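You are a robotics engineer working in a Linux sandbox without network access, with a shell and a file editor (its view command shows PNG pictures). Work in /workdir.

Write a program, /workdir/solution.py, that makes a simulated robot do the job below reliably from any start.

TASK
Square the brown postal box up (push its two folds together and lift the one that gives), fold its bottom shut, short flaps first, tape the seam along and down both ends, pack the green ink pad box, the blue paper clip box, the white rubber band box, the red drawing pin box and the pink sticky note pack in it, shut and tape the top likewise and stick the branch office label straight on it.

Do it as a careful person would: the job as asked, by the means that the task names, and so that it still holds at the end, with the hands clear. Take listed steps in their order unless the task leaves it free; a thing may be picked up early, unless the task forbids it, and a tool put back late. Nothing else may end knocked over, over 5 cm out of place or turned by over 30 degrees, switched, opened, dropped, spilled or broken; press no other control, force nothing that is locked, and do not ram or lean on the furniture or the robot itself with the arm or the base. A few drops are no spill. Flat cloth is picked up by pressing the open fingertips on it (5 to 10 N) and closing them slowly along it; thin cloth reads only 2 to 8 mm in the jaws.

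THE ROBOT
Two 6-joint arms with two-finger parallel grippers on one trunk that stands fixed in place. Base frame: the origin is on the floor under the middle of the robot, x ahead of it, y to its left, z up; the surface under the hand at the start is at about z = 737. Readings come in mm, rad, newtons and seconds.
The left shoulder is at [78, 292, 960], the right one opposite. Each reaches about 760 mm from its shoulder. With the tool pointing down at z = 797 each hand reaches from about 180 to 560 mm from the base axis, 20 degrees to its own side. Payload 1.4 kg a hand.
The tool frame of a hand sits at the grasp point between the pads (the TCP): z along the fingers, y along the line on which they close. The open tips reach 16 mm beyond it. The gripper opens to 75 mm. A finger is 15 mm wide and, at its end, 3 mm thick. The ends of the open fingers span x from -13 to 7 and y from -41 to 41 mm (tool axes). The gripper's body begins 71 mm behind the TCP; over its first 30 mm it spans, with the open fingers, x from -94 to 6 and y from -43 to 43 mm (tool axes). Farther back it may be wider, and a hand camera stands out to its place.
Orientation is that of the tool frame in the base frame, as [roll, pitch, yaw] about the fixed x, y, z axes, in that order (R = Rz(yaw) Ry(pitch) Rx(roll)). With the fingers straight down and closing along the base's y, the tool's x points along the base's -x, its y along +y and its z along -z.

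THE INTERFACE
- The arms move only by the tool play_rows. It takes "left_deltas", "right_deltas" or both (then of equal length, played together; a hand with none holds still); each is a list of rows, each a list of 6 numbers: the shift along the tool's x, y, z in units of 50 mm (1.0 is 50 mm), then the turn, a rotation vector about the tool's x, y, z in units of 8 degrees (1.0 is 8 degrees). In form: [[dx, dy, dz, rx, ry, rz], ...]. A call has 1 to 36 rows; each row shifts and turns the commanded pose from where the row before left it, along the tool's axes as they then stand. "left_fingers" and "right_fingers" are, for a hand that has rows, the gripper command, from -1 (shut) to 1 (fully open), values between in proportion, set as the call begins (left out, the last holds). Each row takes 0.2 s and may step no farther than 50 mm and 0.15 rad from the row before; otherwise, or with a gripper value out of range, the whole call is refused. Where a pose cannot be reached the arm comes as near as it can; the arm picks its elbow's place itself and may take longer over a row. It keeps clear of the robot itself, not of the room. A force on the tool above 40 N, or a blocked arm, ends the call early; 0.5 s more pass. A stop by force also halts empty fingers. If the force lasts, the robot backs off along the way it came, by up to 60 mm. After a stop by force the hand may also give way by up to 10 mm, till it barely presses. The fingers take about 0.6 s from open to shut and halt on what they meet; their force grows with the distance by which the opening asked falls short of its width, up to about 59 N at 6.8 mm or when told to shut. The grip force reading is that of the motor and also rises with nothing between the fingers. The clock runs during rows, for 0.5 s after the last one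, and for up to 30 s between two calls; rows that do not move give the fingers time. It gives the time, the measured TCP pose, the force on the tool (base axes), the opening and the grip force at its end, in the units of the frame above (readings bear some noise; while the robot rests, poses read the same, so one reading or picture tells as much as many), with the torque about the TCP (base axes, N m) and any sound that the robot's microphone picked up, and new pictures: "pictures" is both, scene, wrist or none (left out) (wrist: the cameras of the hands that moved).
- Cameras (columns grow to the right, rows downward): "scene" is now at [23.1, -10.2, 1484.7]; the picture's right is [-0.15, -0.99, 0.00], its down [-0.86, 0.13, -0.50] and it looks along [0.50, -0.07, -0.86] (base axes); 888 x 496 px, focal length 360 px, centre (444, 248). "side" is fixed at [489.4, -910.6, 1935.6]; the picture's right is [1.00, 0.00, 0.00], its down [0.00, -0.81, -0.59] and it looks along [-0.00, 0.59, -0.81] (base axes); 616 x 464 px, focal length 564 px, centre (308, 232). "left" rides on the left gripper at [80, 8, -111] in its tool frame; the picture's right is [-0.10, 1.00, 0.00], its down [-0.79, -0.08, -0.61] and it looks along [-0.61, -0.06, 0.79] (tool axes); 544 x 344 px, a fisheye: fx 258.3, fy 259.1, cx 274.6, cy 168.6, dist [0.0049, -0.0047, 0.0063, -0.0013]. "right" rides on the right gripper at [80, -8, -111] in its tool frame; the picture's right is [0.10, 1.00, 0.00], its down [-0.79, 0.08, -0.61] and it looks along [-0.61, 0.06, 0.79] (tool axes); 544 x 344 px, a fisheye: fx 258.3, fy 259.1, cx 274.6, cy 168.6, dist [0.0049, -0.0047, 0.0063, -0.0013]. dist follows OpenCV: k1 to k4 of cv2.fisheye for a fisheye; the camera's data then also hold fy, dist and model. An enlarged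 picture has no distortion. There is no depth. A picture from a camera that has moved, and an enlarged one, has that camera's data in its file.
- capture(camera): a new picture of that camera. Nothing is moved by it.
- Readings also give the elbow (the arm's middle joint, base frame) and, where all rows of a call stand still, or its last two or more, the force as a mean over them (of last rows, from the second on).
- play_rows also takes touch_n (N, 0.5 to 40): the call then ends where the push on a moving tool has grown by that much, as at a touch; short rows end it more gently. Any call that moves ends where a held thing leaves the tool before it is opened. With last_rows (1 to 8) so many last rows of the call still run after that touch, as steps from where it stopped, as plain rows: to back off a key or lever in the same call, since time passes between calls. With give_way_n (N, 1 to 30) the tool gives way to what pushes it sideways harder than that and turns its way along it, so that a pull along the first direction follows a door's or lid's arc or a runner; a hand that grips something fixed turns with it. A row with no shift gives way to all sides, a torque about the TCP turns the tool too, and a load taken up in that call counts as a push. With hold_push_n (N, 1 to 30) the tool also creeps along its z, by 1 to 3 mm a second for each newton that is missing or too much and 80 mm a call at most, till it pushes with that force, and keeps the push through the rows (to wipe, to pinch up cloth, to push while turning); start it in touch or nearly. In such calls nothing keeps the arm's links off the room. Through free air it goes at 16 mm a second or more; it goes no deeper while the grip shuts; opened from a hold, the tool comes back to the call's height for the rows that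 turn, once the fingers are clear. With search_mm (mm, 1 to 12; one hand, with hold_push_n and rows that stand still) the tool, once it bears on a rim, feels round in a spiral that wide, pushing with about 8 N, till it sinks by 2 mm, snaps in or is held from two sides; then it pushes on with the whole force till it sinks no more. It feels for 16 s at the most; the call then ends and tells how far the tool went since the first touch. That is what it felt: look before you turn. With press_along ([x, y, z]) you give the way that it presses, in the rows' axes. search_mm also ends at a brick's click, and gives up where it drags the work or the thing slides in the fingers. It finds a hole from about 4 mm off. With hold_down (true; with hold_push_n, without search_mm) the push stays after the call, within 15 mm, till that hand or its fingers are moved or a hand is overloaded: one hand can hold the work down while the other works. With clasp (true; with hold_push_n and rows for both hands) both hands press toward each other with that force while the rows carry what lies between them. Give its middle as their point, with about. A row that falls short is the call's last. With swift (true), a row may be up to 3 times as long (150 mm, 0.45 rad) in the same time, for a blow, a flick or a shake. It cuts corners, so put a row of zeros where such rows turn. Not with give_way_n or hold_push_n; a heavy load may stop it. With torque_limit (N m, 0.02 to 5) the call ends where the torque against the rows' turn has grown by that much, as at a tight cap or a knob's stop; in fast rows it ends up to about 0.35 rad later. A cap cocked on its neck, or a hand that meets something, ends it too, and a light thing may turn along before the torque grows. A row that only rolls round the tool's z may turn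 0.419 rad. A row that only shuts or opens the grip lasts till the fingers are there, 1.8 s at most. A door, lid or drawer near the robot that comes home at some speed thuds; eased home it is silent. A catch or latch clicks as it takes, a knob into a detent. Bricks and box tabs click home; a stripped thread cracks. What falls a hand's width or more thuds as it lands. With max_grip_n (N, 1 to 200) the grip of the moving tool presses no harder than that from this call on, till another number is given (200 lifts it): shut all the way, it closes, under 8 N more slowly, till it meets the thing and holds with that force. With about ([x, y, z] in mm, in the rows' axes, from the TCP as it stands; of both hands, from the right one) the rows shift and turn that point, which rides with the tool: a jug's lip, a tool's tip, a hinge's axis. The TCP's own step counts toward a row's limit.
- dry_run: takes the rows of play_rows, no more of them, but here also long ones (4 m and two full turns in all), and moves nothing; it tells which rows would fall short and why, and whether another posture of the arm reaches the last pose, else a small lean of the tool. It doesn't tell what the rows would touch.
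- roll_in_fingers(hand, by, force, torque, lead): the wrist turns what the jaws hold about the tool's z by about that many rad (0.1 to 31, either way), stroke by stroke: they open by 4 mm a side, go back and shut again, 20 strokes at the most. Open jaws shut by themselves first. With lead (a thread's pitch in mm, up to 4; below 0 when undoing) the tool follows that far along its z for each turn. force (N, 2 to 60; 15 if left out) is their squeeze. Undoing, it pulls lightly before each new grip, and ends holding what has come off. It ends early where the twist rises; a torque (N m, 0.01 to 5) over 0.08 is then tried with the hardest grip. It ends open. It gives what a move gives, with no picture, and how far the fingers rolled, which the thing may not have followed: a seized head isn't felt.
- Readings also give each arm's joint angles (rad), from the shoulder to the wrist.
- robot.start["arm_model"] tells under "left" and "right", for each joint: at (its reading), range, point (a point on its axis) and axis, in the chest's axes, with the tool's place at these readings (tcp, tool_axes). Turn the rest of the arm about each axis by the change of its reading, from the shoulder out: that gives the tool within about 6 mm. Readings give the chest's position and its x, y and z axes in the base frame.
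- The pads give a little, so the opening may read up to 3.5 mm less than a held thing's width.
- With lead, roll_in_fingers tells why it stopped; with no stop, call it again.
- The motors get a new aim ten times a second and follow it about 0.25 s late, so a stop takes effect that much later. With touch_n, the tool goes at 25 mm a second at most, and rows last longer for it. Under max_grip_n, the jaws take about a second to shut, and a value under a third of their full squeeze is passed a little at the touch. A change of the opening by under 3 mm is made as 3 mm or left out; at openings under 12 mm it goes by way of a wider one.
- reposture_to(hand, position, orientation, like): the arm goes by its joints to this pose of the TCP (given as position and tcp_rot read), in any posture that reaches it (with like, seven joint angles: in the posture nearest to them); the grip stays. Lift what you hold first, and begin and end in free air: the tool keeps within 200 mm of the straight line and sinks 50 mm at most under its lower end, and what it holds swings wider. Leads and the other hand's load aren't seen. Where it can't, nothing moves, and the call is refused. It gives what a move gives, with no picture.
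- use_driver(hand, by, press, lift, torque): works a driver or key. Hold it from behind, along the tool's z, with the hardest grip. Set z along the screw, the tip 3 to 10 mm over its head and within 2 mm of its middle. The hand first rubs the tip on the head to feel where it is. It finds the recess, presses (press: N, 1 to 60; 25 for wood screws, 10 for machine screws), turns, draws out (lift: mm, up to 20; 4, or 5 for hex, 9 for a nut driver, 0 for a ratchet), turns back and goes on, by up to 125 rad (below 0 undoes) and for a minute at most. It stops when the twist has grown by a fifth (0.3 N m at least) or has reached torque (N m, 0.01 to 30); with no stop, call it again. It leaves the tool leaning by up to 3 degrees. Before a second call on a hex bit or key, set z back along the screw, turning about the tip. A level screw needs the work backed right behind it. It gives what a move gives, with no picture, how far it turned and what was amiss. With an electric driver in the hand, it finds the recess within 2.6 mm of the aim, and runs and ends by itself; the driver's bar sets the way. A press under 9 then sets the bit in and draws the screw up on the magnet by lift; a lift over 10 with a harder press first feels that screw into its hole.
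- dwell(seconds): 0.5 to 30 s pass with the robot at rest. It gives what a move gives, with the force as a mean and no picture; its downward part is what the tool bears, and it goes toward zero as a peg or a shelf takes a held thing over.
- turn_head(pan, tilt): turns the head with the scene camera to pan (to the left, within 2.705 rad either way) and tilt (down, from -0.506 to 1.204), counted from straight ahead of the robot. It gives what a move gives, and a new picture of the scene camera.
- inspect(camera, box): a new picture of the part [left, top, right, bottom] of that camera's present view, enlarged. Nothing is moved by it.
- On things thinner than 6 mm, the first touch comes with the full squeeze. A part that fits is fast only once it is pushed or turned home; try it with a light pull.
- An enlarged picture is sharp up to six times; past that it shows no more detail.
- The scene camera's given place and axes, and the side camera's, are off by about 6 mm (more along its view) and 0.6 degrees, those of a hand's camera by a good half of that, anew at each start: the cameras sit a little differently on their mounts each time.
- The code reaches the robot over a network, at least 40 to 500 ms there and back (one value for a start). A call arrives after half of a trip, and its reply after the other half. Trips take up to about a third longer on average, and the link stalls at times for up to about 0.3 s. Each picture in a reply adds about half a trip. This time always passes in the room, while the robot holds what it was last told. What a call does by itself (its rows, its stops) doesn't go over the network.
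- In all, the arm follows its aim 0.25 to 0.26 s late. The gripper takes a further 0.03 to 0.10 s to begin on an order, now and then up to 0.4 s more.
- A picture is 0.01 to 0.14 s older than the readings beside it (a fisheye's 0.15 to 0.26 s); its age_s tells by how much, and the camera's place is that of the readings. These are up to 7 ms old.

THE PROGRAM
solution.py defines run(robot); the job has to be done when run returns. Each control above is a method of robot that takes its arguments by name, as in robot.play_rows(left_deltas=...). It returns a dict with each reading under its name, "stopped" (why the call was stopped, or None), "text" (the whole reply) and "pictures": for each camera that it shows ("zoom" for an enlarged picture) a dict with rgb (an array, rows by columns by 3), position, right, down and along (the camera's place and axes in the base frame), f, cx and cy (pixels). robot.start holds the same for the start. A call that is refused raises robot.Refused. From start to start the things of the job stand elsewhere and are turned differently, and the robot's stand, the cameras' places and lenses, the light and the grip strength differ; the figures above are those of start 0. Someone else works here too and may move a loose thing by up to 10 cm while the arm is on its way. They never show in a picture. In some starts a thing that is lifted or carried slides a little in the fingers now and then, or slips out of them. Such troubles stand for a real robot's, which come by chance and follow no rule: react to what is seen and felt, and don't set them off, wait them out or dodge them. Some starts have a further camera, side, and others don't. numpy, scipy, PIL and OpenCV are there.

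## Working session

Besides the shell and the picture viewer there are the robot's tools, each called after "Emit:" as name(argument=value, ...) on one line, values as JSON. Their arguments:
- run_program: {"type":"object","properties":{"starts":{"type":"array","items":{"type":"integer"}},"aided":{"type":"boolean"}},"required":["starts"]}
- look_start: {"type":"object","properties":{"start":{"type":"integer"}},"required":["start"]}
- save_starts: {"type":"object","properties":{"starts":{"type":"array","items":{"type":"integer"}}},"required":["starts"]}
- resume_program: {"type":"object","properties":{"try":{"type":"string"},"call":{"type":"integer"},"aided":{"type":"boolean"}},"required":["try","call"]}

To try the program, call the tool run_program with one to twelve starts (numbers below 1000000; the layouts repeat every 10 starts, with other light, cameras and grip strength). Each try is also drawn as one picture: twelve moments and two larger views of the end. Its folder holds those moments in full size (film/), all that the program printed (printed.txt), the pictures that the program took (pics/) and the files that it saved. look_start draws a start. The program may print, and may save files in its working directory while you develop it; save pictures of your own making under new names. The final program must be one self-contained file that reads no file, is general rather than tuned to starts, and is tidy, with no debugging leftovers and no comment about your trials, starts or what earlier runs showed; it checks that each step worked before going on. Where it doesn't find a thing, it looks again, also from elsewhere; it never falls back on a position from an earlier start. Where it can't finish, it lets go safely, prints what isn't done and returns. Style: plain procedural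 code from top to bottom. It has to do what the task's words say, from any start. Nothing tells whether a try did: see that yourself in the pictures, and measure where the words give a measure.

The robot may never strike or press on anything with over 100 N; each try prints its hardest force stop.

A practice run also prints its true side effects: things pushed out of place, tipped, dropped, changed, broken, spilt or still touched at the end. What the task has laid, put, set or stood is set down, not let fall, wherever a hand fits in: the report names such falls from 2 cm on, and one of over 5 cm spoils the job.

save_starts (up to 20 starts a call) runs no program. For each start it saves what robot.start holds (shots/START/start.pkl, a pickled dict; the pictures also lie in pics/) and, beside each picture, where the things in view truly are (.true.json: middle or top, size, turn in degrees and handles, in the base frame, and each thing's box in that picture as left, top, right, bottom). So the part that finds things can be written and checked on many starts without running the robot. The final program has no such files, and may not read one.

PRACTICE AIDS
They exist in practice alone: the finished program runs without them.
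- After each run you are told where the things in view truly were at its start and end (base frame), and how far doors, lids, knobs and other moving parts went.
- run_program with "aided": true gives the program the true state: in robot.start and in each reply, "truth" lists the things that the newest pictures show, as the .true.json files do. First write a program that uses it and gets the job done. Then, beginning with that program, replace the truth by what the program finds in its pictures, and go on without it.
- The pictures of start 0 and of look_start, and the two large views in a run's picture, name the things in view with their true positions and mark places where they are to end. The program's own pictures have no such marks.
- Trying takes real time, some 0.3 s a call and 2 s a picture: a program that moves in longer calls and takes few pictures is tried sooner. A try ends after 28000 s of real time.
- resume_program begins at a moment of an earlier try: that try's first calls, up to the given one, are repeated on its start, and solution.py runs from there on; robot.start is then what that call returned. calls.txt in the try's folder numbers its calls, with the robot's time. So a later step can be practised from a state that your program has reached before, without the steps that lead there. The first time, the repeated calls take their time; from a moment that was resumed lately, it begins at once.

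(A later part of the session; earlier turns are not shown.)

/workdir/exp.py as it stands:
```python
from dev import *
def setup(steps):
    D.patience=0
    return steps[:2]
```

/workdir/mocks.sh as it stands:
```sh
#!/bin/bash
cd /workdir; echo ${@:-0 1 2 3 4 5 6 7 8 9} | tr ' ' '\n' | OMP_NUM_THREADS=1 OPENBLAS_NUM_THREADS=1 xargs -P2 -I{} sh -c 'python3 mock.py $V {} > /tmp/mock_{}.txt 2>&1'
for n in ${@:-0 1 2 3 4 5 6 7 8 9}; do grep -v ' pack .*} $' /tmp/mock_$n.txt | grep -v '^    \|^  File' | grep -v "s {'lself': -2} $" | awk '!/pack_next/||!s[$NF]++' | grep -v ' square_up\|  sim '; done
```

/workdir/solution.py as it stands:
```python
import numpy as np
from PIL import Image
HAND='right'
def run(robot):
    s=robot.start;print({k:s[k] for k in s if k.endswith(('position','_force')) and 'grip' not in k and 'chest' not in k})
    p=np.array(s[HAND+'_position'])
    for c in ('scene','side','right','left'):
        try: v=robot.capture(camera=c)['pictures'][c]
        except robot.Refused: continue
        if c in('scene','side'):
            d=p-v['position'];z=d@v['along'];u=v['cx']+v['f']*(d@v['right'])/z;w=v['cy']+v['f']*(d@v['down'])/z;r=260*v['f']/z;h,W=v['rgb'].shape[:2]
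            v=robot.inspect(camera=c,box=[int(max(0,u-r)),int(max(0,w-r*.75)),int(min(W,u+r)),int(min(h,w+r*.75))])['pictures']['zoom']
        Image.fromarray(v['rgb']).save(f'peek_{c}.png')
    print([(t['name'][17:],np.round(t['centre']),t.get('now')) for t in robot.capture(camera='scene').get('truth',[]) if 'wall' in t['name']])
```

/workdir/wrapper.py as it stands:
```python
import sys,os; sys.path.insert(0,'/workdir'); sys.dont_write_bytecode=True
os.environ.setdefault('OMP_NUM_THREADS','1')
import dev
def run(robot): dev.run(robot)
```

View /workdir/runs/151_start210/film.png

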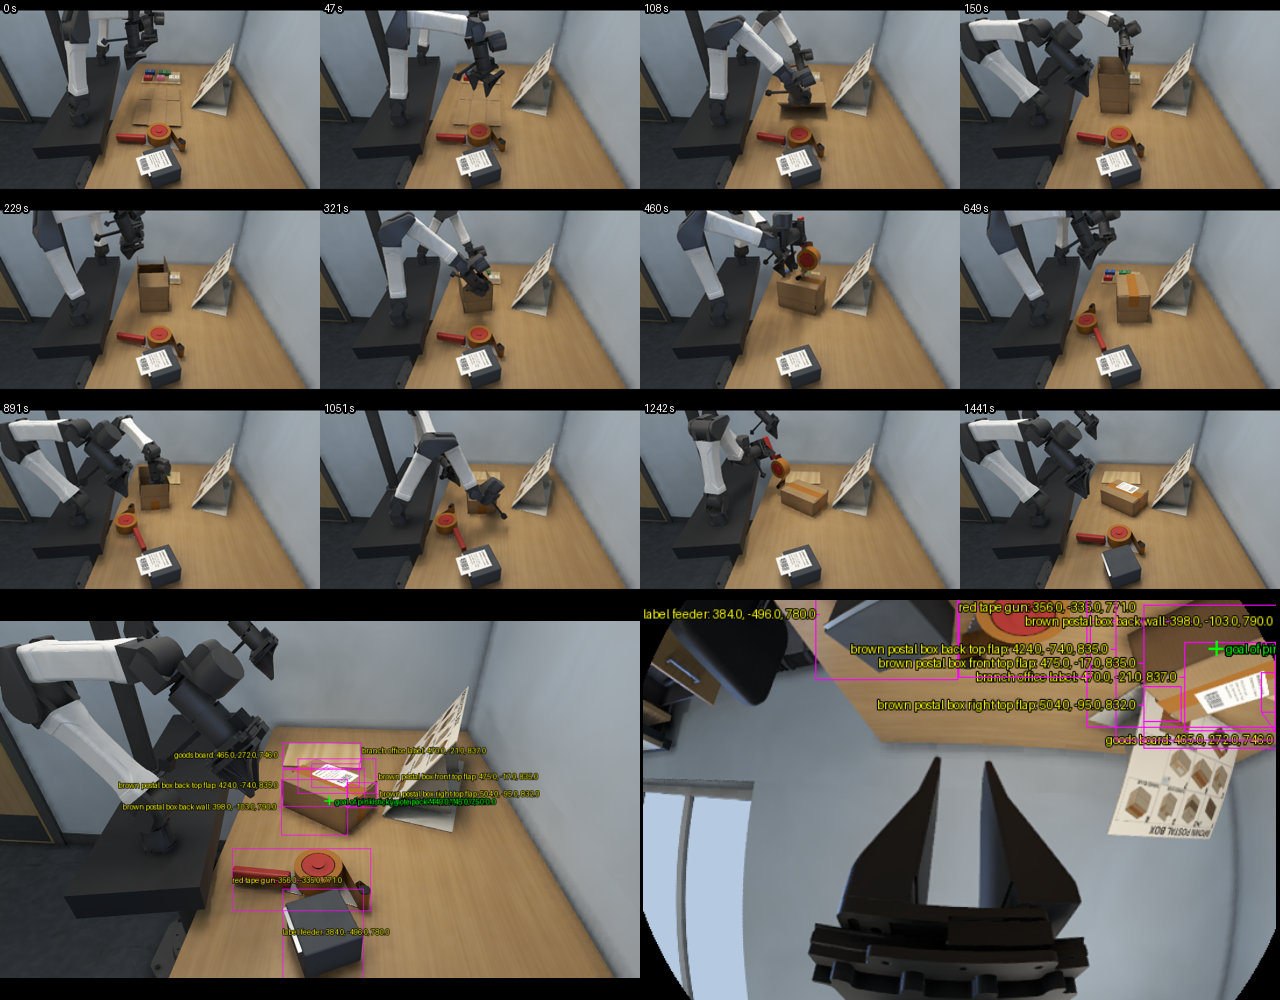

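```bash
cd /workdir && cat full.py i.sh && cp full.py exp.py && cp wrapper.py solution.py && ./mocks.sh 9 | grep "FAILED\|^L\|Error"
```

```text
from dev import *
def setup(steps):
    D.patience=18;f=steps[16]
    def crease_top(): goods();f[1](*f[2:])
    steps[16]=(f[0],crease_top)
    return steps
#!/bin/bash
# i.sh n : compact troubles of the last n runs
for d in $(ls -d /workdir/runs/*/ | sort -V | tail -${1:-1}); do echo "#### $(basename $d)"
awk '/== [0-9]+ /{s=$0;sub(/.*== /,"",s);split(s,a," ");st=a[1]"@"a[4]} /Trouble/{m=$0;sub(/.*Trouble with [^:]*: /,"",m);sub(/\(the readings.*/,"",m);sub(/INJECTED row/,"INJ",m);m=substr(m,1,70); if($0~/letting go/)print st,"LETGO",m} /^[0-9]+   in /{w=$0;sub(/ +in /," ",w);gsub(/ (move|play)/,"",w);print st,w,"->",m} /GAVE|Error|== end/{s=$0;sub(/.*== end/,"end",s);print s}' $d/out.txt; done
L 9 [ 481. -118.  739.   -4.]
```

Emit:
run_program(starts=[212,213,220,221,224,226,228,229], aided=true)

```text
start 212: the program ran to its end; ended at 1430 s after 520 calls; force stops 0; side effects: none; picture: runs/155_start212/film.png
truly, at the start (base frame, mm): brown postal box middle [450.0, 215.0, 742.0], turned -76.0 degrees; green ink pad box middle [392.0, 503.0, 759.0], turned -75.0 degrees; brown postal box inside top [412.0, 206.0, 818.0], turned -76.0 degrees; blue paper clip box middle [286.0, 475.0, 761.0], turned -75.0 degrees; white rubber band box middle [481.0, 433.0, 763.0], turned -75.0 degrees; red drawing pin box middle [305.0, 387.0, 762.0], turned -75.0 degrees; pink sticky note pack middle [390.0, 409.0, 764.0], turned -75.0 degrees; branch office label middle [580.0, -300.0, 815.0], turned -52.0 degrees; goods board middle [382.0, 454.0, 744.0], turned -75.0 degrees; brown postal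 box back bottom flap middle [405.0, 50.0, 751.0], turned to 0.0 degrees (shut 90.0, open 0.0); brown postal box left bottom flap middle [364.0, 230.0, 748.0], turned to 0.0 degrees (shut 90.0, open 0.0); brown postal box right bottom flap middle [417.0, 16.0, 744.0], turned to -0.0 degrees (shut 90.0, open 0.0); brown postal box left wall middle [442.0, 249.0, 748.0], turned to 2.0 degrees (shut 90.0, open 0.0); brown postal box front bottom flap middle [369.0, 195.0, 742.0], turned to 0.0 degrees (shut 90.0, open 0.0); brown postal box left top flap middle [519.0, 269.0, 748.0], turned to 0.0 degrees (shut 90.0, open 0.0); brown postal box back wall middle [486.0, 70.0, 751.0], turned to 178.0 degrees (shut 90.0, open 0.0)
truly, at the end (base frame, mm): brown postal box middle [533.0, 159.0, 787.0], turned -39.0 degrees; green ink pad box middle [539.0, 86.0, 788.0], turned -129.0 degrees; brown postal box inside top [485.0, 100.0, 748.0], turned -39.0 degrees; blue paper clip box middle [468.0, 75.0, 758.0], turned -128.0 degrees; white rubber band box middle [554.0, 85.0, 762.0], turned -130.0 degrees; red drawing pin box middle [499.0, 130.0, 759.0], turned -129.0 degrees; pink sticky note pack middle [514.0, 30.0, 763.0], turned -130.0 degrees; branch office label middle [508.0, 122.0, 835.0], turned 50.0 degrees; brown postal box back top flap middle [461.0, 70.0, 833.0], turned to 90.2 degrees (shut 90.0, open 0.0); brown postal box right top flap middle [542.0, 53.0, 829.0], turned to 89.9 degrees (shut 90.0, open 0.0); brown postal box left top flap middle [428.0, 146.0, 829.0], turned to 89.9 degrees (shut 90.0, open 0.0); brown postal box front top flap middle [509.0, 130.0, 833.0], turned to 90.2 degrees (shut 90.0, open 0.0); brown postal box back wall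 middle [437.0, 40.0, 787.0], turned to 90.2 degrees (shut 90.0, open 0.0); brown postal box left wall middle [398.0, 170.0, 787.0], turned to 89.8 degrees (shut 90.0, open 0.0); brown postal box right wall middle [572.0, 29.0, 787.0], turned to 89.8 degrees (shut 90.0, open 0.0); brown postal box back bottom flap middle [461.0, 69.0, 742.0], turned to 90.0 degrees (shut 90.0, open 0.0)
truly, parts that move: brown postal box back bottom flap turns from 90 (shut) to 0 (open) degrees: 0 at the start, -7.6 to 90.3 on the way, 90 at the end; brown postal box left bottom flap turns from 90 (shut) to 0 (open) degrees: 0 at the start, 0 to 115.3 on the way, 89.7 at the end; brown postal box right bottom flap turns from 90 (shut) to 0 (open) degrees: -0 at the start, -0 to 110 on the way, 89.7 at the end; brown postal box left wall turns from 90 (shut) to 0 (open) degrees: 2 at the start, 2 to 135 on the way, 89.8 at the end; brown postal box front bottom flap turns from 90 (shut) to 0 (open) degrees: 0 at the start, -0.6 to 90.4 on the way, 90 at the end; brown postal box left top flap turns from 90 (shut) to 0 (open) degrees: 0 at the start, 0 to 109.9 on the way, 89.9 at the end; brown postal box back wall turns from 90 (shut) to 0 (open) degrees: 178 at the start, 45 to 178 on the way, 90.2 at the end; brown postal box right wall turns from 90 (shut) to 0 (open) degrees: 2 at the start, 2 to 135 on the way, 89.8 at the end

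start 213: the program ran to its end; ended at 1422 s after 524 calls; force stops 0; side effects: none; picture: runs/155_start213/film.png
truly, at the start (base frame, mm): green ink pad box middle [517.0, 435.0, 763.0], turned -92.0 degrees; brown postal box inside top [455.0, 153.0, 822.0], turned -102.0 degrees; blue paper clip box middle [407.0, 438.0, 765.0], turned -92.0 degrees; white rubber band box middle [582.0, 343.0, 767.0], turned -92.0 degrees; red drawing pin box middle [400.0, 348.0, 766.0], turned -92.0 degrees; pink sticky note pack middle [488.0, 345.0, 768.0], turned -92.0 degrees; branch office label middle [406.0, -366.0, 819.0], turned -100.0 degrees; brown postal box back bottom flap middle [381.0, 16.0, 755.0], turned to 0.0 degrees (shut 90.0, open 0.0); brown postal box right bottom flap middle [377.0, -19.0, 748.0], turned to -0.0 degrees (shut 90.0, open 0.0); brown postal box back wall middle [463.0, -2.0, 755.0], turned to 178.0 degrees (shut 90.0, open 0.0); brown postal box right wall middle [455.0, -36.0, 748.0], turned to 2.0 degrees (shut 90.0, open 0.0); brown postal box front bottom flap middle [412.0, 163.0, 746.0], turned to 0.0 degrees (shut 90.0, open 0.0); brown postal box left bottom flap middle [423.0, 196.0, 752.0], turned to 0.0 degrees (shut 90.0, open 0.0); brown postal box back top flap middle [545.0, -19.0, 755.0], turned to 0.0 degrees (shut 90.0, open 0.0); red tape gun middle [464.0, -211.0, 773.0], turned -3.0 degrees; brown postal box left wall middle [501.0, 179.0, 752.0], turned to 2.0 degrees (shut 90.0, open 0.0)
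truly, at the end (base frame, mm): brown postal box middle [479.0, 161.0, 791.0], turned -19.0 degrees; green ink pad box middle [516.0, 93.0, 792.0], turned -109.0 degrees; brown postal box inside top [454.0, 88.0, 752.0], turned -19.0 degrees; blue paper clip box middle [451.0, 60.0, 762.0], turned -108.0 degrees; white rubber band box middle [528.0, 100.0, 766.0], turned -110.0 degrees; red drawing pin box middle [455.0, 125.0, 763.0], turned -110.0 degrees; pink sticky note pack middle [510.0, 32.0, 767.0], turned -108.0 degrees; branch office label middle [465.0, 117.0, 839.0], turned -109.0 degrees; brown postal box front top flap middle [467.0, 125.0, 837.0], turned to 90.2 degrees (shut 90.0, open 0.0); brown postal box left top flap middle [385.0, 112.0, 833.0], turned to 89.9 degrees (shut 90.0, open 0.0); brown postal box back top flap middle [442.0, 51.0, 837.0], turned to 90.2 degrees (shut 90.0, open 0.0); brown postal box left wall middle [349.0, 124.0, 791.0], turned to 89.7 degrees (shut 90.0, open 0.0); brown postal box right top flap middle [524.0, 64.0, 833.0], turned to 89.9 degrees (shut 90.0, open 0.0); brown postal box back wall middle [430.0, 15.0, 791.0], turned to 90.3 degrees (shut 90.0, open 0.0); brown postal box left bottom flap middle [385.0, 112.0, 749.0], turned to 89.7 degrees (shut 90.0, open 0.0); brown postal box front bottom flap middle [467.0, 125.0, 746.0], turned to 90.0 degrees (shut 90.0, open 0.0)
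truly, parts that move: brown postal box back bottom flap turns from 90 (shut) to 0 (open) degrees: 0 at the start, -6.8 to 90.3 on the way, 90 at the end; brown postal box right bottom flap turns from 90 (shut) to 0 (open) degrees: -0 at the start, -0 to 109.3 on the way, 89.7 at the end; brown postal box back wall turns from 90 (shut) to 0 (open) degrees: 178 at the start, 45 to 178 on the way, 90.3 at the end; brown postal box right wall turns from 90 (shut) to 0 (open) degrees: 2 at the start, 2 to 135 on the way, 89.7 at the end; brown postal box front bottom flap turns from 90 (shut) to 0 (open) degrees: 0 at the start, -0.6 to 90.3 on the way, 90 at the end; brown postal box left bottom flap turns from 90 (shut) to 0 (open) degrees: 0 at the start, 0 to 110.5 on the way, 89.7 at the end; brown postal box back top flap turns from 90 (shut) to 0 (open) degrees: 0 at the start, -1.7 to 90.3 on the way, 90.2 at the end; brown postal box left wall turns from 90 (shut) to 0 (open) degrees: 2 at the start, 2 to 135 on the way, 89.7 at the end

start 220: the program ran to its end; ended at 1386 s after 539 calls; force stops 1, the hardest at 40 N; side effects: none; picture: runs/155_start220/film.png
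truly, at the start (base frame, mm): brown postal box middle [428.0, 14.0, 733.0], turned -99.0 degrees; green ink pad box middle [494.0, 313.0, 750.0], turned -99.0 degrees; brown postal box inside top [389.0, 20.0, 810.0], turned -99.0 degrees; blue paper clip box middle [385.0, 330.0, 752.0], turned -99.0 degrees; white rubber band box middle [547.0, 213.0, 754.0], turned -99.0 degrees; red drawing pin box middle [367.0, 242.0, 753.0], turned -99.0 degrees; pink sticky note pack middle [454.0, 228.0, 755.0], turned -99.0 degrees; branch office label middle [359.0, -502.0, 806.0], turned -75.0 degrees; brown postal box back bottom flap middle [322.0, -121.0, 742.0], turned to 0.0 degrees (shut 90.0, open 0.0); brown postal box back wall middle [405.0, -134.0, 742.0], turned to 178.0 degrees (shut 90.0, open 0.0); goods board middle [465.0, 272.0, 735.0], turned -99.0 degrees; brown postal box front bottom flap middle [345.0, 27.0, 733.0], turned to 0.0 degrees (shut 90.0, open 0.0); brown postal box left bottom flap middle [355.0, 61.0, 740.0], turned to 0.0 degrees (shut 90.0, open 0.0); brown postal box back top flap middle [488.0, -147.0, 742.0], turned to 0.0 degrees (shut 90.0, open 0.0); brown postal box left wall middle [434.0, 49.0, 740.0], turned to 2.0 degrees (shut 90.0, open 0.0); red tape gun middle [357.0, -328.0, 760.0], turned -9.0 degrees
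truly, at the end (base frame, mm): brown postal box middle [501.0, -3.0, 779.0], turned -45.0 degrees; green ink pad box middle [497.0, -83.0, 779.0], turned -134.0 degrees; brown postal box inside top [447.0, -57.0, 739.0], turned -45.0 degrees; blue paper clip box middle [424.0, -81.0, 750.0], turned -135.0 degrees; white rubber band box middle [510.0, -78.0, 753.0], turned -135.0 degrees; red drawing pin box middle [460.0, -32.0, 751.0], turned -135.0 degrees; pink sticky note pack middle [466.0, -131.0, 754.0], turned -137.0 degrees; branch office label middle [468.0, -33.0, 826.0], turned 44.0 degrees; brown postal box back top flap middle [419.0, -84.0, 824.0], turned to 90.2 degrees (shut 90.0, open 0.0); brown postal box left top flap middle [394.0, -5.0, 821.0], turned to 89.9 degrees (shut 90.0, open 0.0); brown postal box front top flap middle [474.0, -30.0, 824.0], turned to 90.2 degrees (shut 90.0, open 0.0); brown postal box right top flap middle [499.0, -109.0, 821.0], turned to 89.9 degrees (shut 90.0, open 0.0); brown postal box back wall middle [392.0, -111.0, 779.0], turned to 89.7 degrees (shut 90.0, open 0.0); brown postal box left wall middle [367.0, 22.0, 779.0], turned to 90.3 degrees (shut 90.0, open 0.0); brown postal box right wall middle [525.0, -136.0, 779.0], turned to 90.3 degrees (shut 90.0, open 0.0); brown postal box back bottom flap middle [419.0, -84.0, 733.0], turned to 90.0 degrees (shut 90.0, open 0.0)
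truly, parts that move: brown postal box back bottom flap turns from 90 (shut) to 0 (open) degrees: 0 at the start, -13.5 to 90.3 on the way, 90 at the end; brown postal box back wall turns from 90 (shut) to 0 (open) degrees: 178 at the start, 45 to 178 on the way, 89.7 at the end; brown postal box front bottom flap turns from 90 (shut) to 0 (open) degrees: 0 at the start, -0.4 to 90.3 on the way, 90 at the end; brown postal box left bottom flap turns from 90 (shut) to 0 (open) degrees: 0 at the start, 0 to 109.8 on the way, 89.7 at the end; brown postal box back top flap turns from 90 (shut) to 0 (open) degrees: 0 at the start, -11.1 to 90.3 on the way, 90.2 at the end; brown postal box left wall turns from 90 (shut) to 0 (open) degrees: 2 at the start, 2 to 135 on the way, 90.3 at the end; brown postal box left top flap turns from 90 (shut) to 0 (open) degrees: 0 at the start, 0 to 109.2 on the way, 89.9 at the end; brown postal box right bottom flap turns from 90 (shut) to 0 (open) degrees: -0 at the start, -0 to 125.3 on the way, 89.7 at the end

start 221: the program ran to its end; ended at 1719 s after 601 calls; force stops 1, the hardest at 40 N; side effects: none; picture: runs/155_start221/film.png
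truly, at the start (base frame, mm): brown postal box middle [536.0, 186.0, 752.0], turned -65.0 degrees; green ink pad box middle [455.0, 477.0, 769.0], turned -86.0 degrees; brown postal box inside top [500.0, 170.0, 828.0], turned -65.0 degrees; blue paper clip box middle [345.0, 469.0, 771.0], turned -86.0 degrees; white rubber band box middle [529.0, 392.0, 773.0], turned -86.0 degrees; red drawing pin box middle [348.0, 379.0, 772.0], turned -86.0 degrees; pink sticky note pack middle [435.0, 385.0, 774.0], turned -86.0 degrees; branch office label middle [605.0, -331.0, 825.0], turned -74.0 degrees; goods board middle [436.0, 430.0, 754.0], turned -86.0 degrees; brown postal box back bottom flap middle [523.0, 15.0, 761.0], turned to 0.0 degrees (shut 90.0, open 0.0); brown postal box front bottom flap middle [460.0, 151.0, 752.0], turned to 0.0 degrees (shut 90.0, open 0.0); brown postal box left bottom flap middle [448.0, 185.0, 758.0], turned to 0.0 degrees (shut 90.0, open 0.0); brown postal box right bottom flap middle [541.0, -15.0, 754.0], turned to -0.0 degrees (shut 90.0, open 0.0); brown postal box left wall middle [521.0, 218.0, 758.0], turned to 2.0 degrees (shut 90.0, open 0.0); brown postal box back wall middle [599.0, 50.0, 761.0], turned to 178.0 degrees (shut 90.0, open 0.0); brown postal box left top flap middle [594.0, 252.0, 758.0], turned to 0.0 degrees (shut 90.0, open 0.0)
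truly, at the end (base frame, mm): brown postal box middle [519.0, 148.0, 797.0], turned -21.0 degrees; green ink pad box middle [550.0, 77.0, 798.0], turned -112.0 degrees; brown postal box inside top [492.0, 76.0, 758.0], turned -21.0 degrees; blue paper clip box middle [369.0, 435.0, 771.0], turned -86.0 degrees; white rubber band box middle [555.0, 85.0, 772.0], turned -111.0 degrees; red drawing pin box middle [481.0, 109.0, 770.0], turned -110.0 degrees; branch office label middle [505.0, 107.0, 845.0], turned -111.0 degrees; brown postal box left top flap middle [423.0, 103.0, 839.0], turned to 89.9 degrees (shut 90.0, open 0.0); brown postal box front top flap middle [505.0, 112.0, 843.0], turned to 90.2 degrees (shut 90.0, open 0.0); brown postal box back top flap middle [479.0, 40.0, 843.0], turned to 90.2 degrees (shut 90.0, open 0.0); brown postal box left wall middle [388.0, 116.0, 797.0], turned to 89.5 degrees (shut 90.0, open 0.0); brown postal box back wall middle [465.0, 4.0, 797.0], turned to 90.5 degrees (shut 90.0, open 0.0); brown postal box right top flap middle [561.0, 49.0, 839.0], turned to 89.9 degrees (shut 90.0, open 0.0); brown postal box left bottom flap middle [423.0, 103.0, 755.0], turned to 89.7 degrees (shut 90.0, open 0.0); brown postal box front bottom flap middle [505.0, 112.0, 752.0], turned to 90.0 degrees (shut 90.0, open 0.0); brown postal box back bottom flap middle [479.0, 40.0, 752.0], turned to 90.0 degrees (shut 90.0, open 0.0)
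truly, parts that move: brown postal box back bottom flap turns from 90 (shut) to 0 (open) degrees: 0 at the start, -14.8 to 90.3 on the way, 90 at the end; brown postal box front bottom flap turns from 90 (shut) to 0 (open) degrees: 0 at the start, -1.1 to 90.3 on the way, 90 at the end; brown postal box left bottom flap turns from 90 (shut) to 0 (open) degrees: 0 at the start, 0 to 115.3 on the way, 89.7 at the end; brown postal box right bottom flap turns from 90 (shut) to 0 (open) degrees: -0 at the start, -0.1 to 109.4 on the way, 89.7 at the end; brown postal box left wall turns from 90 (shut) to 0 (open) degrees: 2 at the start, 2 to 135 on the way, 89.5 at the end; brown postal box back wall turns from 90 (shut) to 0 (open) degrees: 178 at the start, 45 to 178 on the way, 90.5 at the end; brown postal box left top flap turns from 90 (shut) to 0 (open) degrees: 0 at the start, -2.1 to 109.7 on the way, 89.9 at the end; brown postal box front top flap turns from 90 (shut) to 0 (open) degrees: 0 at the start, -0.7 to 90.3 on the way, 90.2 at the end

start 224: the program ran to its end; ended at 1573 s after 565 calls; force stops 0; side effects: none; picture: runs/155_start224/film.png
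truly, at the start (base frame, mm): green ink pad box middle [468.0, 528.0, 757.0], turned -76.0 degrees; brown postal box inside top [504.0, 235.0, 816.0], turned -80.0 degrees; blue paper clip box middle [361.0, 502.0, 759.0], turned -76.0 degrees; white rubber band box middle [555.0, 457.0, 761.0], turned -76.0 degrees; red drawing pin box middle [378.0, 414.0, 760.0], turned -76.0 degrees; pink sticky note pack middle [463.0, 435.0, 762.0], turned -76.0 degrees; branch office label middle [691.0, -254.0, 813.0], turned -83.0 degrees; brown postal box back bottom flap middle [485.0, 80.0, 749.0], turned to 0.0 degrees (shut 90.0, open 0.0); brown postal box right bottom flap middle [495.0, 46.0, 742.0], turned to -0.0 degrees (shut 90.0, open 0.0); brown postal box front bottom flap middle [461.0, 228.0, 740.0], turned to 0.0 degrees (shut 90.0, open 0.0); brown postal box back wall middle [568.0, 94.0, 749.0], turned to 178.0 degrees (shut 90.0, open 0.0); brown postal box left bottom flap middle [459.0, 263.0, 746.0], turned to 0.0 degrees (shut 90.0, open 0.0); brown postal box right wall middle [574.0, 59.0, 742.0], turned to 2.0 degrees (shut 90.0, open 0.0); goods board middle [457.0, 480.0, 742.0], turned -76.0 degrees; red tape gun middle [603.0, -110.0, 767.0], turned 15.0 degrees; brown postal box left wall middle [537.0, 277.0, 746.0], turned to 2.0 degrees (shut 90.0, open 0.0)
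truly, at the end (base frame, mm): brown postal box middle [538.0, 170.0, 785.0], turned -20.0 degrees; green ink pad box middle [576.0, 102.0, 786.0], turned -109.0 degrees; brown postal box inside top [513.0, 98.0, 746.0], turned -20.0 degrees; blue paper clip box middle [506.0, 68.0, 756.0], turned -108.0 degrees; white rubber band box middle [582.0, 107.0, 760.0], turned -109.0 degrees; pink sticky note pack middle [566.0, 42.0, 761.0], turned -109.0 degrees; branch office label middle [521.0, 128.0, 833.0], turned -110.0 degrees; brown postal box back top flap middle [501.0, 61.0, 831.0], turned to 90.2 degrees (shut 90.0, open 0.0); brown postal box left top flap middle [444.0, 122.0, 827.0], turned to 89.9 degrees (shut 90.0, open 0.0); brown postal box front top flap middle [526.0, 134.0, 831.0], turned to 90.2 degrees (shut 90.0, open 0.0); brown postal box back wall middle [488.0, 25.0, 785.0], turned to 90.5 degrees (shut 90.0, open 0.0); brown postal box right top flap middle [583.0, 73.0, 827.0], turned to 89.9 degrees (shut 90.0, open 0.0); brown postal box left wall middle [408.0, 135.0, 785.0], turned to 89.5 degrees (shut 90.0, open 0.0); brown postal box back bottom flap middle [501.0, 61.0, 740.0], turned to 90.0 degrees (shut 90.0, open 0.0); brown postal box left bottom flap middle [444.0, 122.0, 743.0], turned to 89.7 degrees (shut 90.0, open 0.0); brown postal box right wall middle [619.0, 60.0, 785.0], turned to 89.5 degrees (shut 90.0, open 0.0)
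truly, parts that move: brown postal box back bottom flap turns from 90 (shut) to 0 (open) degrees: 0 at the start, -13.2 to 90.3 on the way, 90 at the end; brown postal box right bottom flap turns from 90 (shut) to 0 (open) degrees: -0 at the start, -0.1 to 112.2 on the way, 89.7 at the end; brown postal box front bottom flap turns from 90 (shut) to 0 (open) degrees: 0 at the start, -0.2 to 90.3 on the way, 90 at the end; brown postal box back wall turns from 90 (shut) to 0 (open) degrees: 178 at the start, 45 to 178 on the way, 90.5 at the end; brown postal box left bottom flap turns from 90 (shut) to 0 (open) degrees: 0 at the start, 0 to 109.1 on the way, 89.7 at the end; brown postal box right wall turns from 90 (shut) to 0 (open) degrees: 2 at the start, 2 to 135 on the way, 89.5 at the end; brown postal box left wall turns from 90 (shut) to 0 (open) degrees: 2 at the start, 2 to 135 on the way, 89.5 at the end; brown postal box back top flap turns from 90 (shut) to 0 (open) degrees: 0 at the start, -1.3 to 90.3 on the way, 90.2 at the end

start 226: the program ran to its end; ended at 1417 s after 494 calls; force stops 0; side effects: none; picture: runs/155_start226/film.png
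truly, at the start (base frame, mm): brown postal box middle [453.0, 29.0, 739.0], turned -87.0 degrees; green ink pad box middle [482.0, 236.0, 757.0], turned 87.0 degrees; brown postal box inside top [413.0, 27.0, 816.0], turned -87.0 degrees; blue paper clip box middle [592.0, 231.0, 759.0], turned 87.0 degrees; white rubber band box middle [418.0, 329.0, 761.0], turned 87.0 degrees; red drawing pin box middle [600.0, 320.0, 760.0], turned 87.0 degrees; pink sticky note pack middle [512.0, 324.0, 762.0], turned 87.0 degrees; branch office label middle [492.0, -503.0, 813.0], turned -90.0 degrees; brown postal box front bottom flap middle [369.0, 25.0, 739.0], turned to 0.0 degrees (shut 90.0, open 0.0); brown postal box back bottom flap middle [377.0, -125.0, 748.0], turned to 0.0 degrees (shut 90.0, open 0.0); brown postal box left bottom flap middle [371.0, 60.0, 746.0], turned to 0.0 degrees (shut 90.0, open 0.0); brown postal box right bottom flap middle [383.0, -160.0, 742.0], turned to -0.0 degrees (shut 90.0, open 0.0); brown postal box back wall middle [461.0, -120.0, 748.0], turned to 178.0 degrees (shut 90.0, open 0.0); brown postal box left wall middle [451.0, 64.0, 746.0], turned to 2.0 degrees (shut 90.0, open 0.0); goods board middle [506.0, 280.0, 742.0], turned 87.0 degrees; brown postal box right wall middle [463.0, -156.0, 742.0], turned to 2.0 degrees (shut 90.0, open 0.0)
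truly, at the end (base frame, mm): brown postal box middle [533.0, 39.0, 785.0], turned -37.0 degrees; green ink pad box middle [462.0, -44.0, 754.0], turned 54.0 degrees; brown postal box inside top [487.0, -23.0, 745.0], turned -37.0 degrees; blue paper clip box middle [546.0, -37.0, 786.0], turned 54.0 degrees; white rubber band box middle [505.0, 2.0, 756.0], turned 54.0 degrees; red drawing pin box middle [558.0, -37.0, 759.0], turned 53.0 degrees; pink sticky note pack middle [521.0, -93.0, 761.0], turned 55.0 degrees; branch office label middle [507.0, 4.0, 833.0], turned 53.0 degrees; brown postal box back top flap middle [463.0, -54.0, 831.0], turned to 90.1 degrees (shut 90.0, open 0.0); brown postal box left top flap middle [428.0, 21.0, 827.0], turned to 89.8 degrees (shut 90.0, open 0.0); brown postal box front top flap middle [510.0, 8.0, 831.0], turned to 89.9 degrees (shut 90.0, open 0.0); brown postal box right top flap middle [546.0, -67.0, 827.0], turned to 89.8 degrees (shut 90.0, open 0.0); brown postal box back wall middle [441.0, -85.0, 785.0], turned to 90.1 degrees (shut 90.0, open 0.0); brown postal box left wall middle [397.0, 44.0, 785.0], turned to 89.9 degrees (shut 90.0, open 0.0); brown postal box right wall middle [576.0, -90.0, 785.0], turned to 89.9 degrees (shut 90.0, open 0.0); brown postal box back bottom flap middle [463.0, -54.0, 739.0], turned to 90.0 degrees (shut 90.0, open 0.0)
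truly, parts that move: brown postal box front bottom flap turns from 90 (shut) to 0 (open) degrees: 0 at the start, -0.9 to 90.3 on the way, 90 at the end; brown postal box back bottom flap turns from 90 (shut) to 0 (open) degrees: 0 at the start, -13.5 to 90.3 on the way, 90 at the end; brown postal box left bottom flap turns from 90 (shut) to 0 (open) degrees: 0 at the start, 0 to 109.6 on the way, 89.7 at the end; brown postal box right bottom flap turns from 90 (shut) to 0 (open) degrees: -0 at the start, -0 to 109.6 on the way, 89.7 at the end; brown postal box back wall turns from 90 (shut) to 0 (open) degrees: 178 at the start, 45 to 178 on the way, 90.1 at the end; brown postal box left wall turns from 90 (shut) to 0 (open) degrees: 2 at the start, 2 to 135 on the way, 89.9 at the end; brown postal box right wall turns from 90 (shut) to 0 (open) degrees: 2 at the start, 2 to 135 on the way, 89.9 at the end; brown postal box back top flap turns from 90 (shut) to 0 (open) degrees: 0 at the start, -2 to 90.3 on the way, 90.1 at the end

start 228: the program ran to its end; ended at 1567 s after 546 calls; force stops 0; side effects: none; picture: runs/155_start228/film.png
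truly, at the start (base frame, mm): brown postal box middle [485.0, -19.0, 734.0], turned -111.0 degrees; green ink pad box middle [530.0, 268.0, 751.0], turned -100.0 degrees; brown postal box inside top [448.0, -5.0, 810.0], turned -111.0 degrees; blue paper clip box middle [422.0, 288.0, 753.0], turned -100.0 degrees; white rubber band box middle [580.0, 167.0, 755.0], turned -100.0 degrees; red drawing pin box middle [401.0, 200.0, 754.0], turned -100.0 degrees; pink sticky note pack middle [488.0, 184.0, 756.0], turned -100.0 degrees; branch office label middle [320.0, -496.0, 807.0], turned -99.0 degrees; brown postal box back bottom flap middle [353.0, -130.0, 743.0], turned to 0.0 degrees (shut 90.0, open 0.0); goods board middle [500.0, 228.0, 736.0], turned -100.0 degrees; brown postal box right bottom flap middle [345.0, -164.0, 736.0], turned to -0.0 degrees (shut 90.0, open 0.0); brown postal box left bottom flap middle [423.0, 42.0, 740.0], turned to 0.0 degrees (shut 90.0, open 0.0); brown postal box front bottom flap middle [407.0, 11.0, 734.0], turned to 0.0 degrees (shut 90.0, open 0.0); brown postal box back wall middle [432.0, -159.0, 743.0], turned to 178.0 degrees (shut 90.0, open 0.0); brown postal box left wall middle [498.0, 14.0, 740.0], turned to 2.0 degrees (shut 90.0, open 0.0); brown postal box back top flap middle [510.0, -189.0, 743.0], turned to 0.0 degrees (shut 90.0, open 0.0)
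truly, at the end (base frame, mm): brown postal box middle [540.0, -88.0, 779.0], turned -88.0 degrees; green ink pad box middle [488.0, -142.0, 780.0], turned -178.0 degrees; brown postal box inside top [463.0, -90.0, 740.0], turned -88.0 degrees; blue paper clip box middle [429.0, -95.0, 750.0], turned -178.0 degrees; white rubber band box middle [497.0, -151.0, 754.0], turned -180.0 degrees; red drawing pin box middle [493.0, -75.0, 751.0], turned -177.0 degrees; pink sticky note pack middle [431.0, -160.0, 755.0], turned -179.0 degrees; branch office label middle [495.0, -90.0, 827.0], turned 3.0 degrees; brown postal box left top flap middle [462.0, -18.0, 821.0], turned to 89.8 degrees (shut 90.0, open 0.0); brown postal box back top flap middle [425.0, -94.0, 825.0], turned to 90.1 degrees (shut 90.0, open 0.0); brown postal box right top flap middle [465.0, -165.0, 821.0], turned to 89.8 degrees (shut 90.0, open 0.0); brown postal box front top flap middle [502.0, -89.0, 825.0], turned to 90.1 degrees (shut 90.0, open 0.0); brown postal box left wall middle [460.0, 20.0, 779.0], turned to 89.1 degrees (shut 90.0, open 0.0); brown postal box back wall middle [386.0, -95.0, 779.0], turned to 90.9 degrees (shut 90.0, open 0.0); brown postal box right wall middle [467.0, -203.0, 779.0], turned to 89.1 degrees (shut 90.0, open 0.0); brown postal box left bottom flap middle [462.0, -18.0, 737.0], turned to 89.7 degrees (shut 90.0, open 0.0)
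truly, parts that move: brown postal box back bottom flap turns from 90 (shut) to 0 (open) degrees: 0 at the start, -12.7 to 90.3 on the way, 90 at the end; brown postal box right bottom flap turns from 90 (shut) to 0 (open) degrees: -0 at the start, -0 to 115 on the way, 89.7 at the end; brown postal box left bottom flap turns from 90 (shut) to 0 (open) degrees: 0 at the start, 0 to 109.6 on the way, 89.7 at the end; brown postal box front bottom flap turns from 90 (shut) to 0 (open) degrees: 0 at the start, -0.8 to 90.3 on the way, 90 at the end; brown postal box back wall turns from 90 (shut) to 0 (open) degrees: 178 at the start, 45 to 178 on the way, 90.9 at the end; brown postal box left wall turns from 90 (shut) to 0 (open) degrees: 2 at the start, 2 to 135 on the way, 89.1 at the end; brown postal box back top flap turns from 90 (shut) to 0 (open) degrees: 0 at the start, -0.8 to 90.3 on the way, 90.1 at the end; brown postal box right wall turns from 90 (shut) to 0 (open) degrees: 2 at the start, 2 to 135 on the way, 89.1 at the end

start 229: the program ran to its end; ended at 1434 s after 506 calls; force stops 0; side effects: none; picture: runs/155_start229/film.png
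truly, at the start (base frame, mm): brown postal box middle [486.0, -43.0, 741.0], turned -94.0 degrees; green ink pad box middle [562.0, 263.0, 759.0], turned -100.0 degrees; brown postal box inside top [446.0, -40.0, 818.0], turned -94.0 degrees; blue paper clip box middle [453.0, 282.0, 761.0], turned -100.0 degrees; white rubber band box middle [614.0, 163.0, 763.0], turned -100.0 degrees; red drawing pin box middle [434.0, 194.0, 762.0], turned -100.0 degrees; pink sticky note pack middle [521.0, 179.0, 764.0], turned -100.0 degrees; branch office label middle [452.0, -566.0, 815.0], turned -80.0 degrees; brown postal box back bottom flap middle [393.0, -187.0, 750.0], turned to 0.0 degrees (shut 90.0, open 0.0); brown postal box front bottom flap middle [402.0, -37.0, 741.0], turned to 0.0 degrees (shut 90.0, open 0.0); brown postal box left bottom flap middle [408.0, -2.0, 748.0], turned to 0.0 degrees (shut 90.0, open 0.0); brown postal box back wall middle [477.0, -192.0, 750.0], turned to 178.0 degrees (shut 90.0, open 0.0); goods board middle [533.0, 223.0, 744.0], turned -100.0 degrees; brown postal box left wall middle [488.0, -7.0, 748.0], turned to 2.0 degrees (shut 90.0, open 0.0); brown postal box back top flap middle [560.0, -197.0, 750.0], turned to 0.0 degrees (shut 90.0, open 0.0); brown postal box front top flap middle [570.0, -48.0, 741.0], turned to 0.0 degrees (shut 90.0, open 0.0)
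truly, at the end (base frame, mm): brown postal box middle [534.0, 30.0, 787.0], turned -37.0 degrees; green ink pad box middle [551.0, -46.0, 788.0], turned -128.0 degrees; blue paper clip box middle [470.0, -59.0, 758.0], turned -126.0 degrees; white rubber band box middle [560.0, -45.0, 762.0], turned -127.0 degrees; red drawing pin box middle [498.0, -5.0, 759.0], turned -127.0 degrees; pink sticky note pack middle [522.0, -99.0, 763.0], turned -127.0 degrees; branch office label middle [508.0, -6.0, 835.0], turned 55.0 degrees; brown postal box back top flap middle [467.0, -64.0, 833.0], turned to 90.2 degrees (shut 90.0, open 0.0); brown postal box left top flap middle [431.0, 12.0, 829.0], turned to 89.9 degrees (shut 90.0, open 0.0); brown postal box front top flap middle [511.0, -1.0, 833.0], turned to 90.2 degrees (shut 90.0, open 0.0); brown postal box right top flap middle [547.0, -77.0, 829.0], turned to 89.9 degrees (shut 90.0, open 0.0); brown postal box back wall middle [444.0, -95.0, 787.0], turned to 91.2 degrees (shut 90.0, open 0.0); brown postal box left wall middle [400.0, 35.0, 787.0], turned to 88.8 degrees (shut 90.0, open 0.0); brown postal box right wall middle [578.0, -100.0, 787.0], turned to 88.8 degrees (shut 90.0, open 0.0); brown postal box back bottom flap middle [467.0, -64.0, 741.0], turned to 90.0 degrees (shut 90.0, open 0.0); brown postal box left bottom flap middle [431.0, 12.0, 745.0], turned to 89.7 degrees (shut 90.0, open 0.0)
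truly, parts that move: brown postal box back bottom flap turns from 90 (shut) to 0 (open) degrees: 0 at the start, -12.6 to 90.3 on the way, 90 at the end; brown postal box front bottom flap turns from 90 (shut) to 0 (open) degrees: 0 at the start, -1.4 to 90.3 on the way, 90 at the end; brown postal box left bottom flap turns from 90 (shut) to 0 (open) degrees: 0 at the start, 0 to 108.8 on the way, 89.7 at the end; brown postal box back wall turns from 90 (shut) to 0 (open) degrees: 178 at the start, 45 to 178 on the way, 91.2 at the end; brown postal box left wall turns from 90 (shut) to 0 (open) degrees: 2 at the start, 2 to 135 on the way, 88.8 at the end; brown postal box back top flap turns from 90 (shut) to 0 (open) degrees: 0 at the start, -1.6 to 90.3 on the way, 90.2 at the end; brown postal box front top flap turns from 90 (shut) to 0 (open) degrees: 0 at the start, -12.5 to 90.3 on the way, 90.2 at the end; brown postal box right bottom flap turns from 90 (shut) to 0 (open) degrees: -0 at the start, -0 to 114.9 on the way, 89.7 at the end
```

```bash
cd /workdir && ./i.sh 8; grep -c "offset span" runs/155*/out.txt; grep -h "goods" runs/155*/out.txt
```

```text
#### 155_start212
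end call 518 t 1426.7
#### 155_start213
end call 522 t 1418.9
#### 155_start220
1@14 41 square_up fold_past_square -> stopped in row 12 (right hand): the force on the tool passed its limit
end call 537 t 1383.0
#### 155_start221
1@14 89 square_up fold_past_square -> stopped in row 11 (right hand): the force on the tool passed its limit
13@341 358 pack_next put_in -> the blue paper clip box did not go into the box.
end call 599 t 1715.0
#### 155_start224
8@165 169 tape_seam use_gun take_gun reach_for -> the tape gun has been moved.
end call 563 t 1568.6
#### 155_start226
end call 492 t 1413.0
#### 155_start228
end call 544 t 1562.6
#### 155_start229
end call 504 t 1430.4
runs/155_start212/out.txt:1
runs/155_start213/out.txt:1
runs/155_start220/out.txt:1
runs/155_start221/out.txt:3
runs/155_start224/out.txt:2
runs/155_start226/out.txt:1
runs/155_start228/out.txt:2
runs/155_start229/out.txt:1
  goods gr[ 22 -52  48] bl[-31  -3  18] wh[ 31 -63  22] re[32 10 20] pi[-37 -67  23]
  goods gr[ 24 -57  48] bl[-29  -7  18] wh[ 34 -66  22] re[34 11 19] pi[-36 -72  23]
  goods gr[ 18 -54  48] bl[-30  -2  19] wh[ 31 -60  22] re[29 10 20] pi[-37 -65  24]
  goods gr[ 23 -54  48] wh[ 31 -55  22] re[27 23 20] pi[-36 -67  23]
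  goods gr[ 26 -57  48] bl[-30  -5  18] wh[ 33 -61  22] re[29 19 20] pi[-35 -68  23]
  goods gr[-29   7  16] bl[ 24 -56  48] wh[32  0 18] re[ 32 -65  21] pi[-35 -70  23]
  goods gr[ 23 -52  48] bl[-34  -5  18] wh[ 32 -61  22] re[30 15 20] pi[-35 -68  23]
  goods gr[ 25 -59  48] bl[-33  -5  18] wh[ 32 -66  22] re[26  9 19] pi[-33 -68  23]
```

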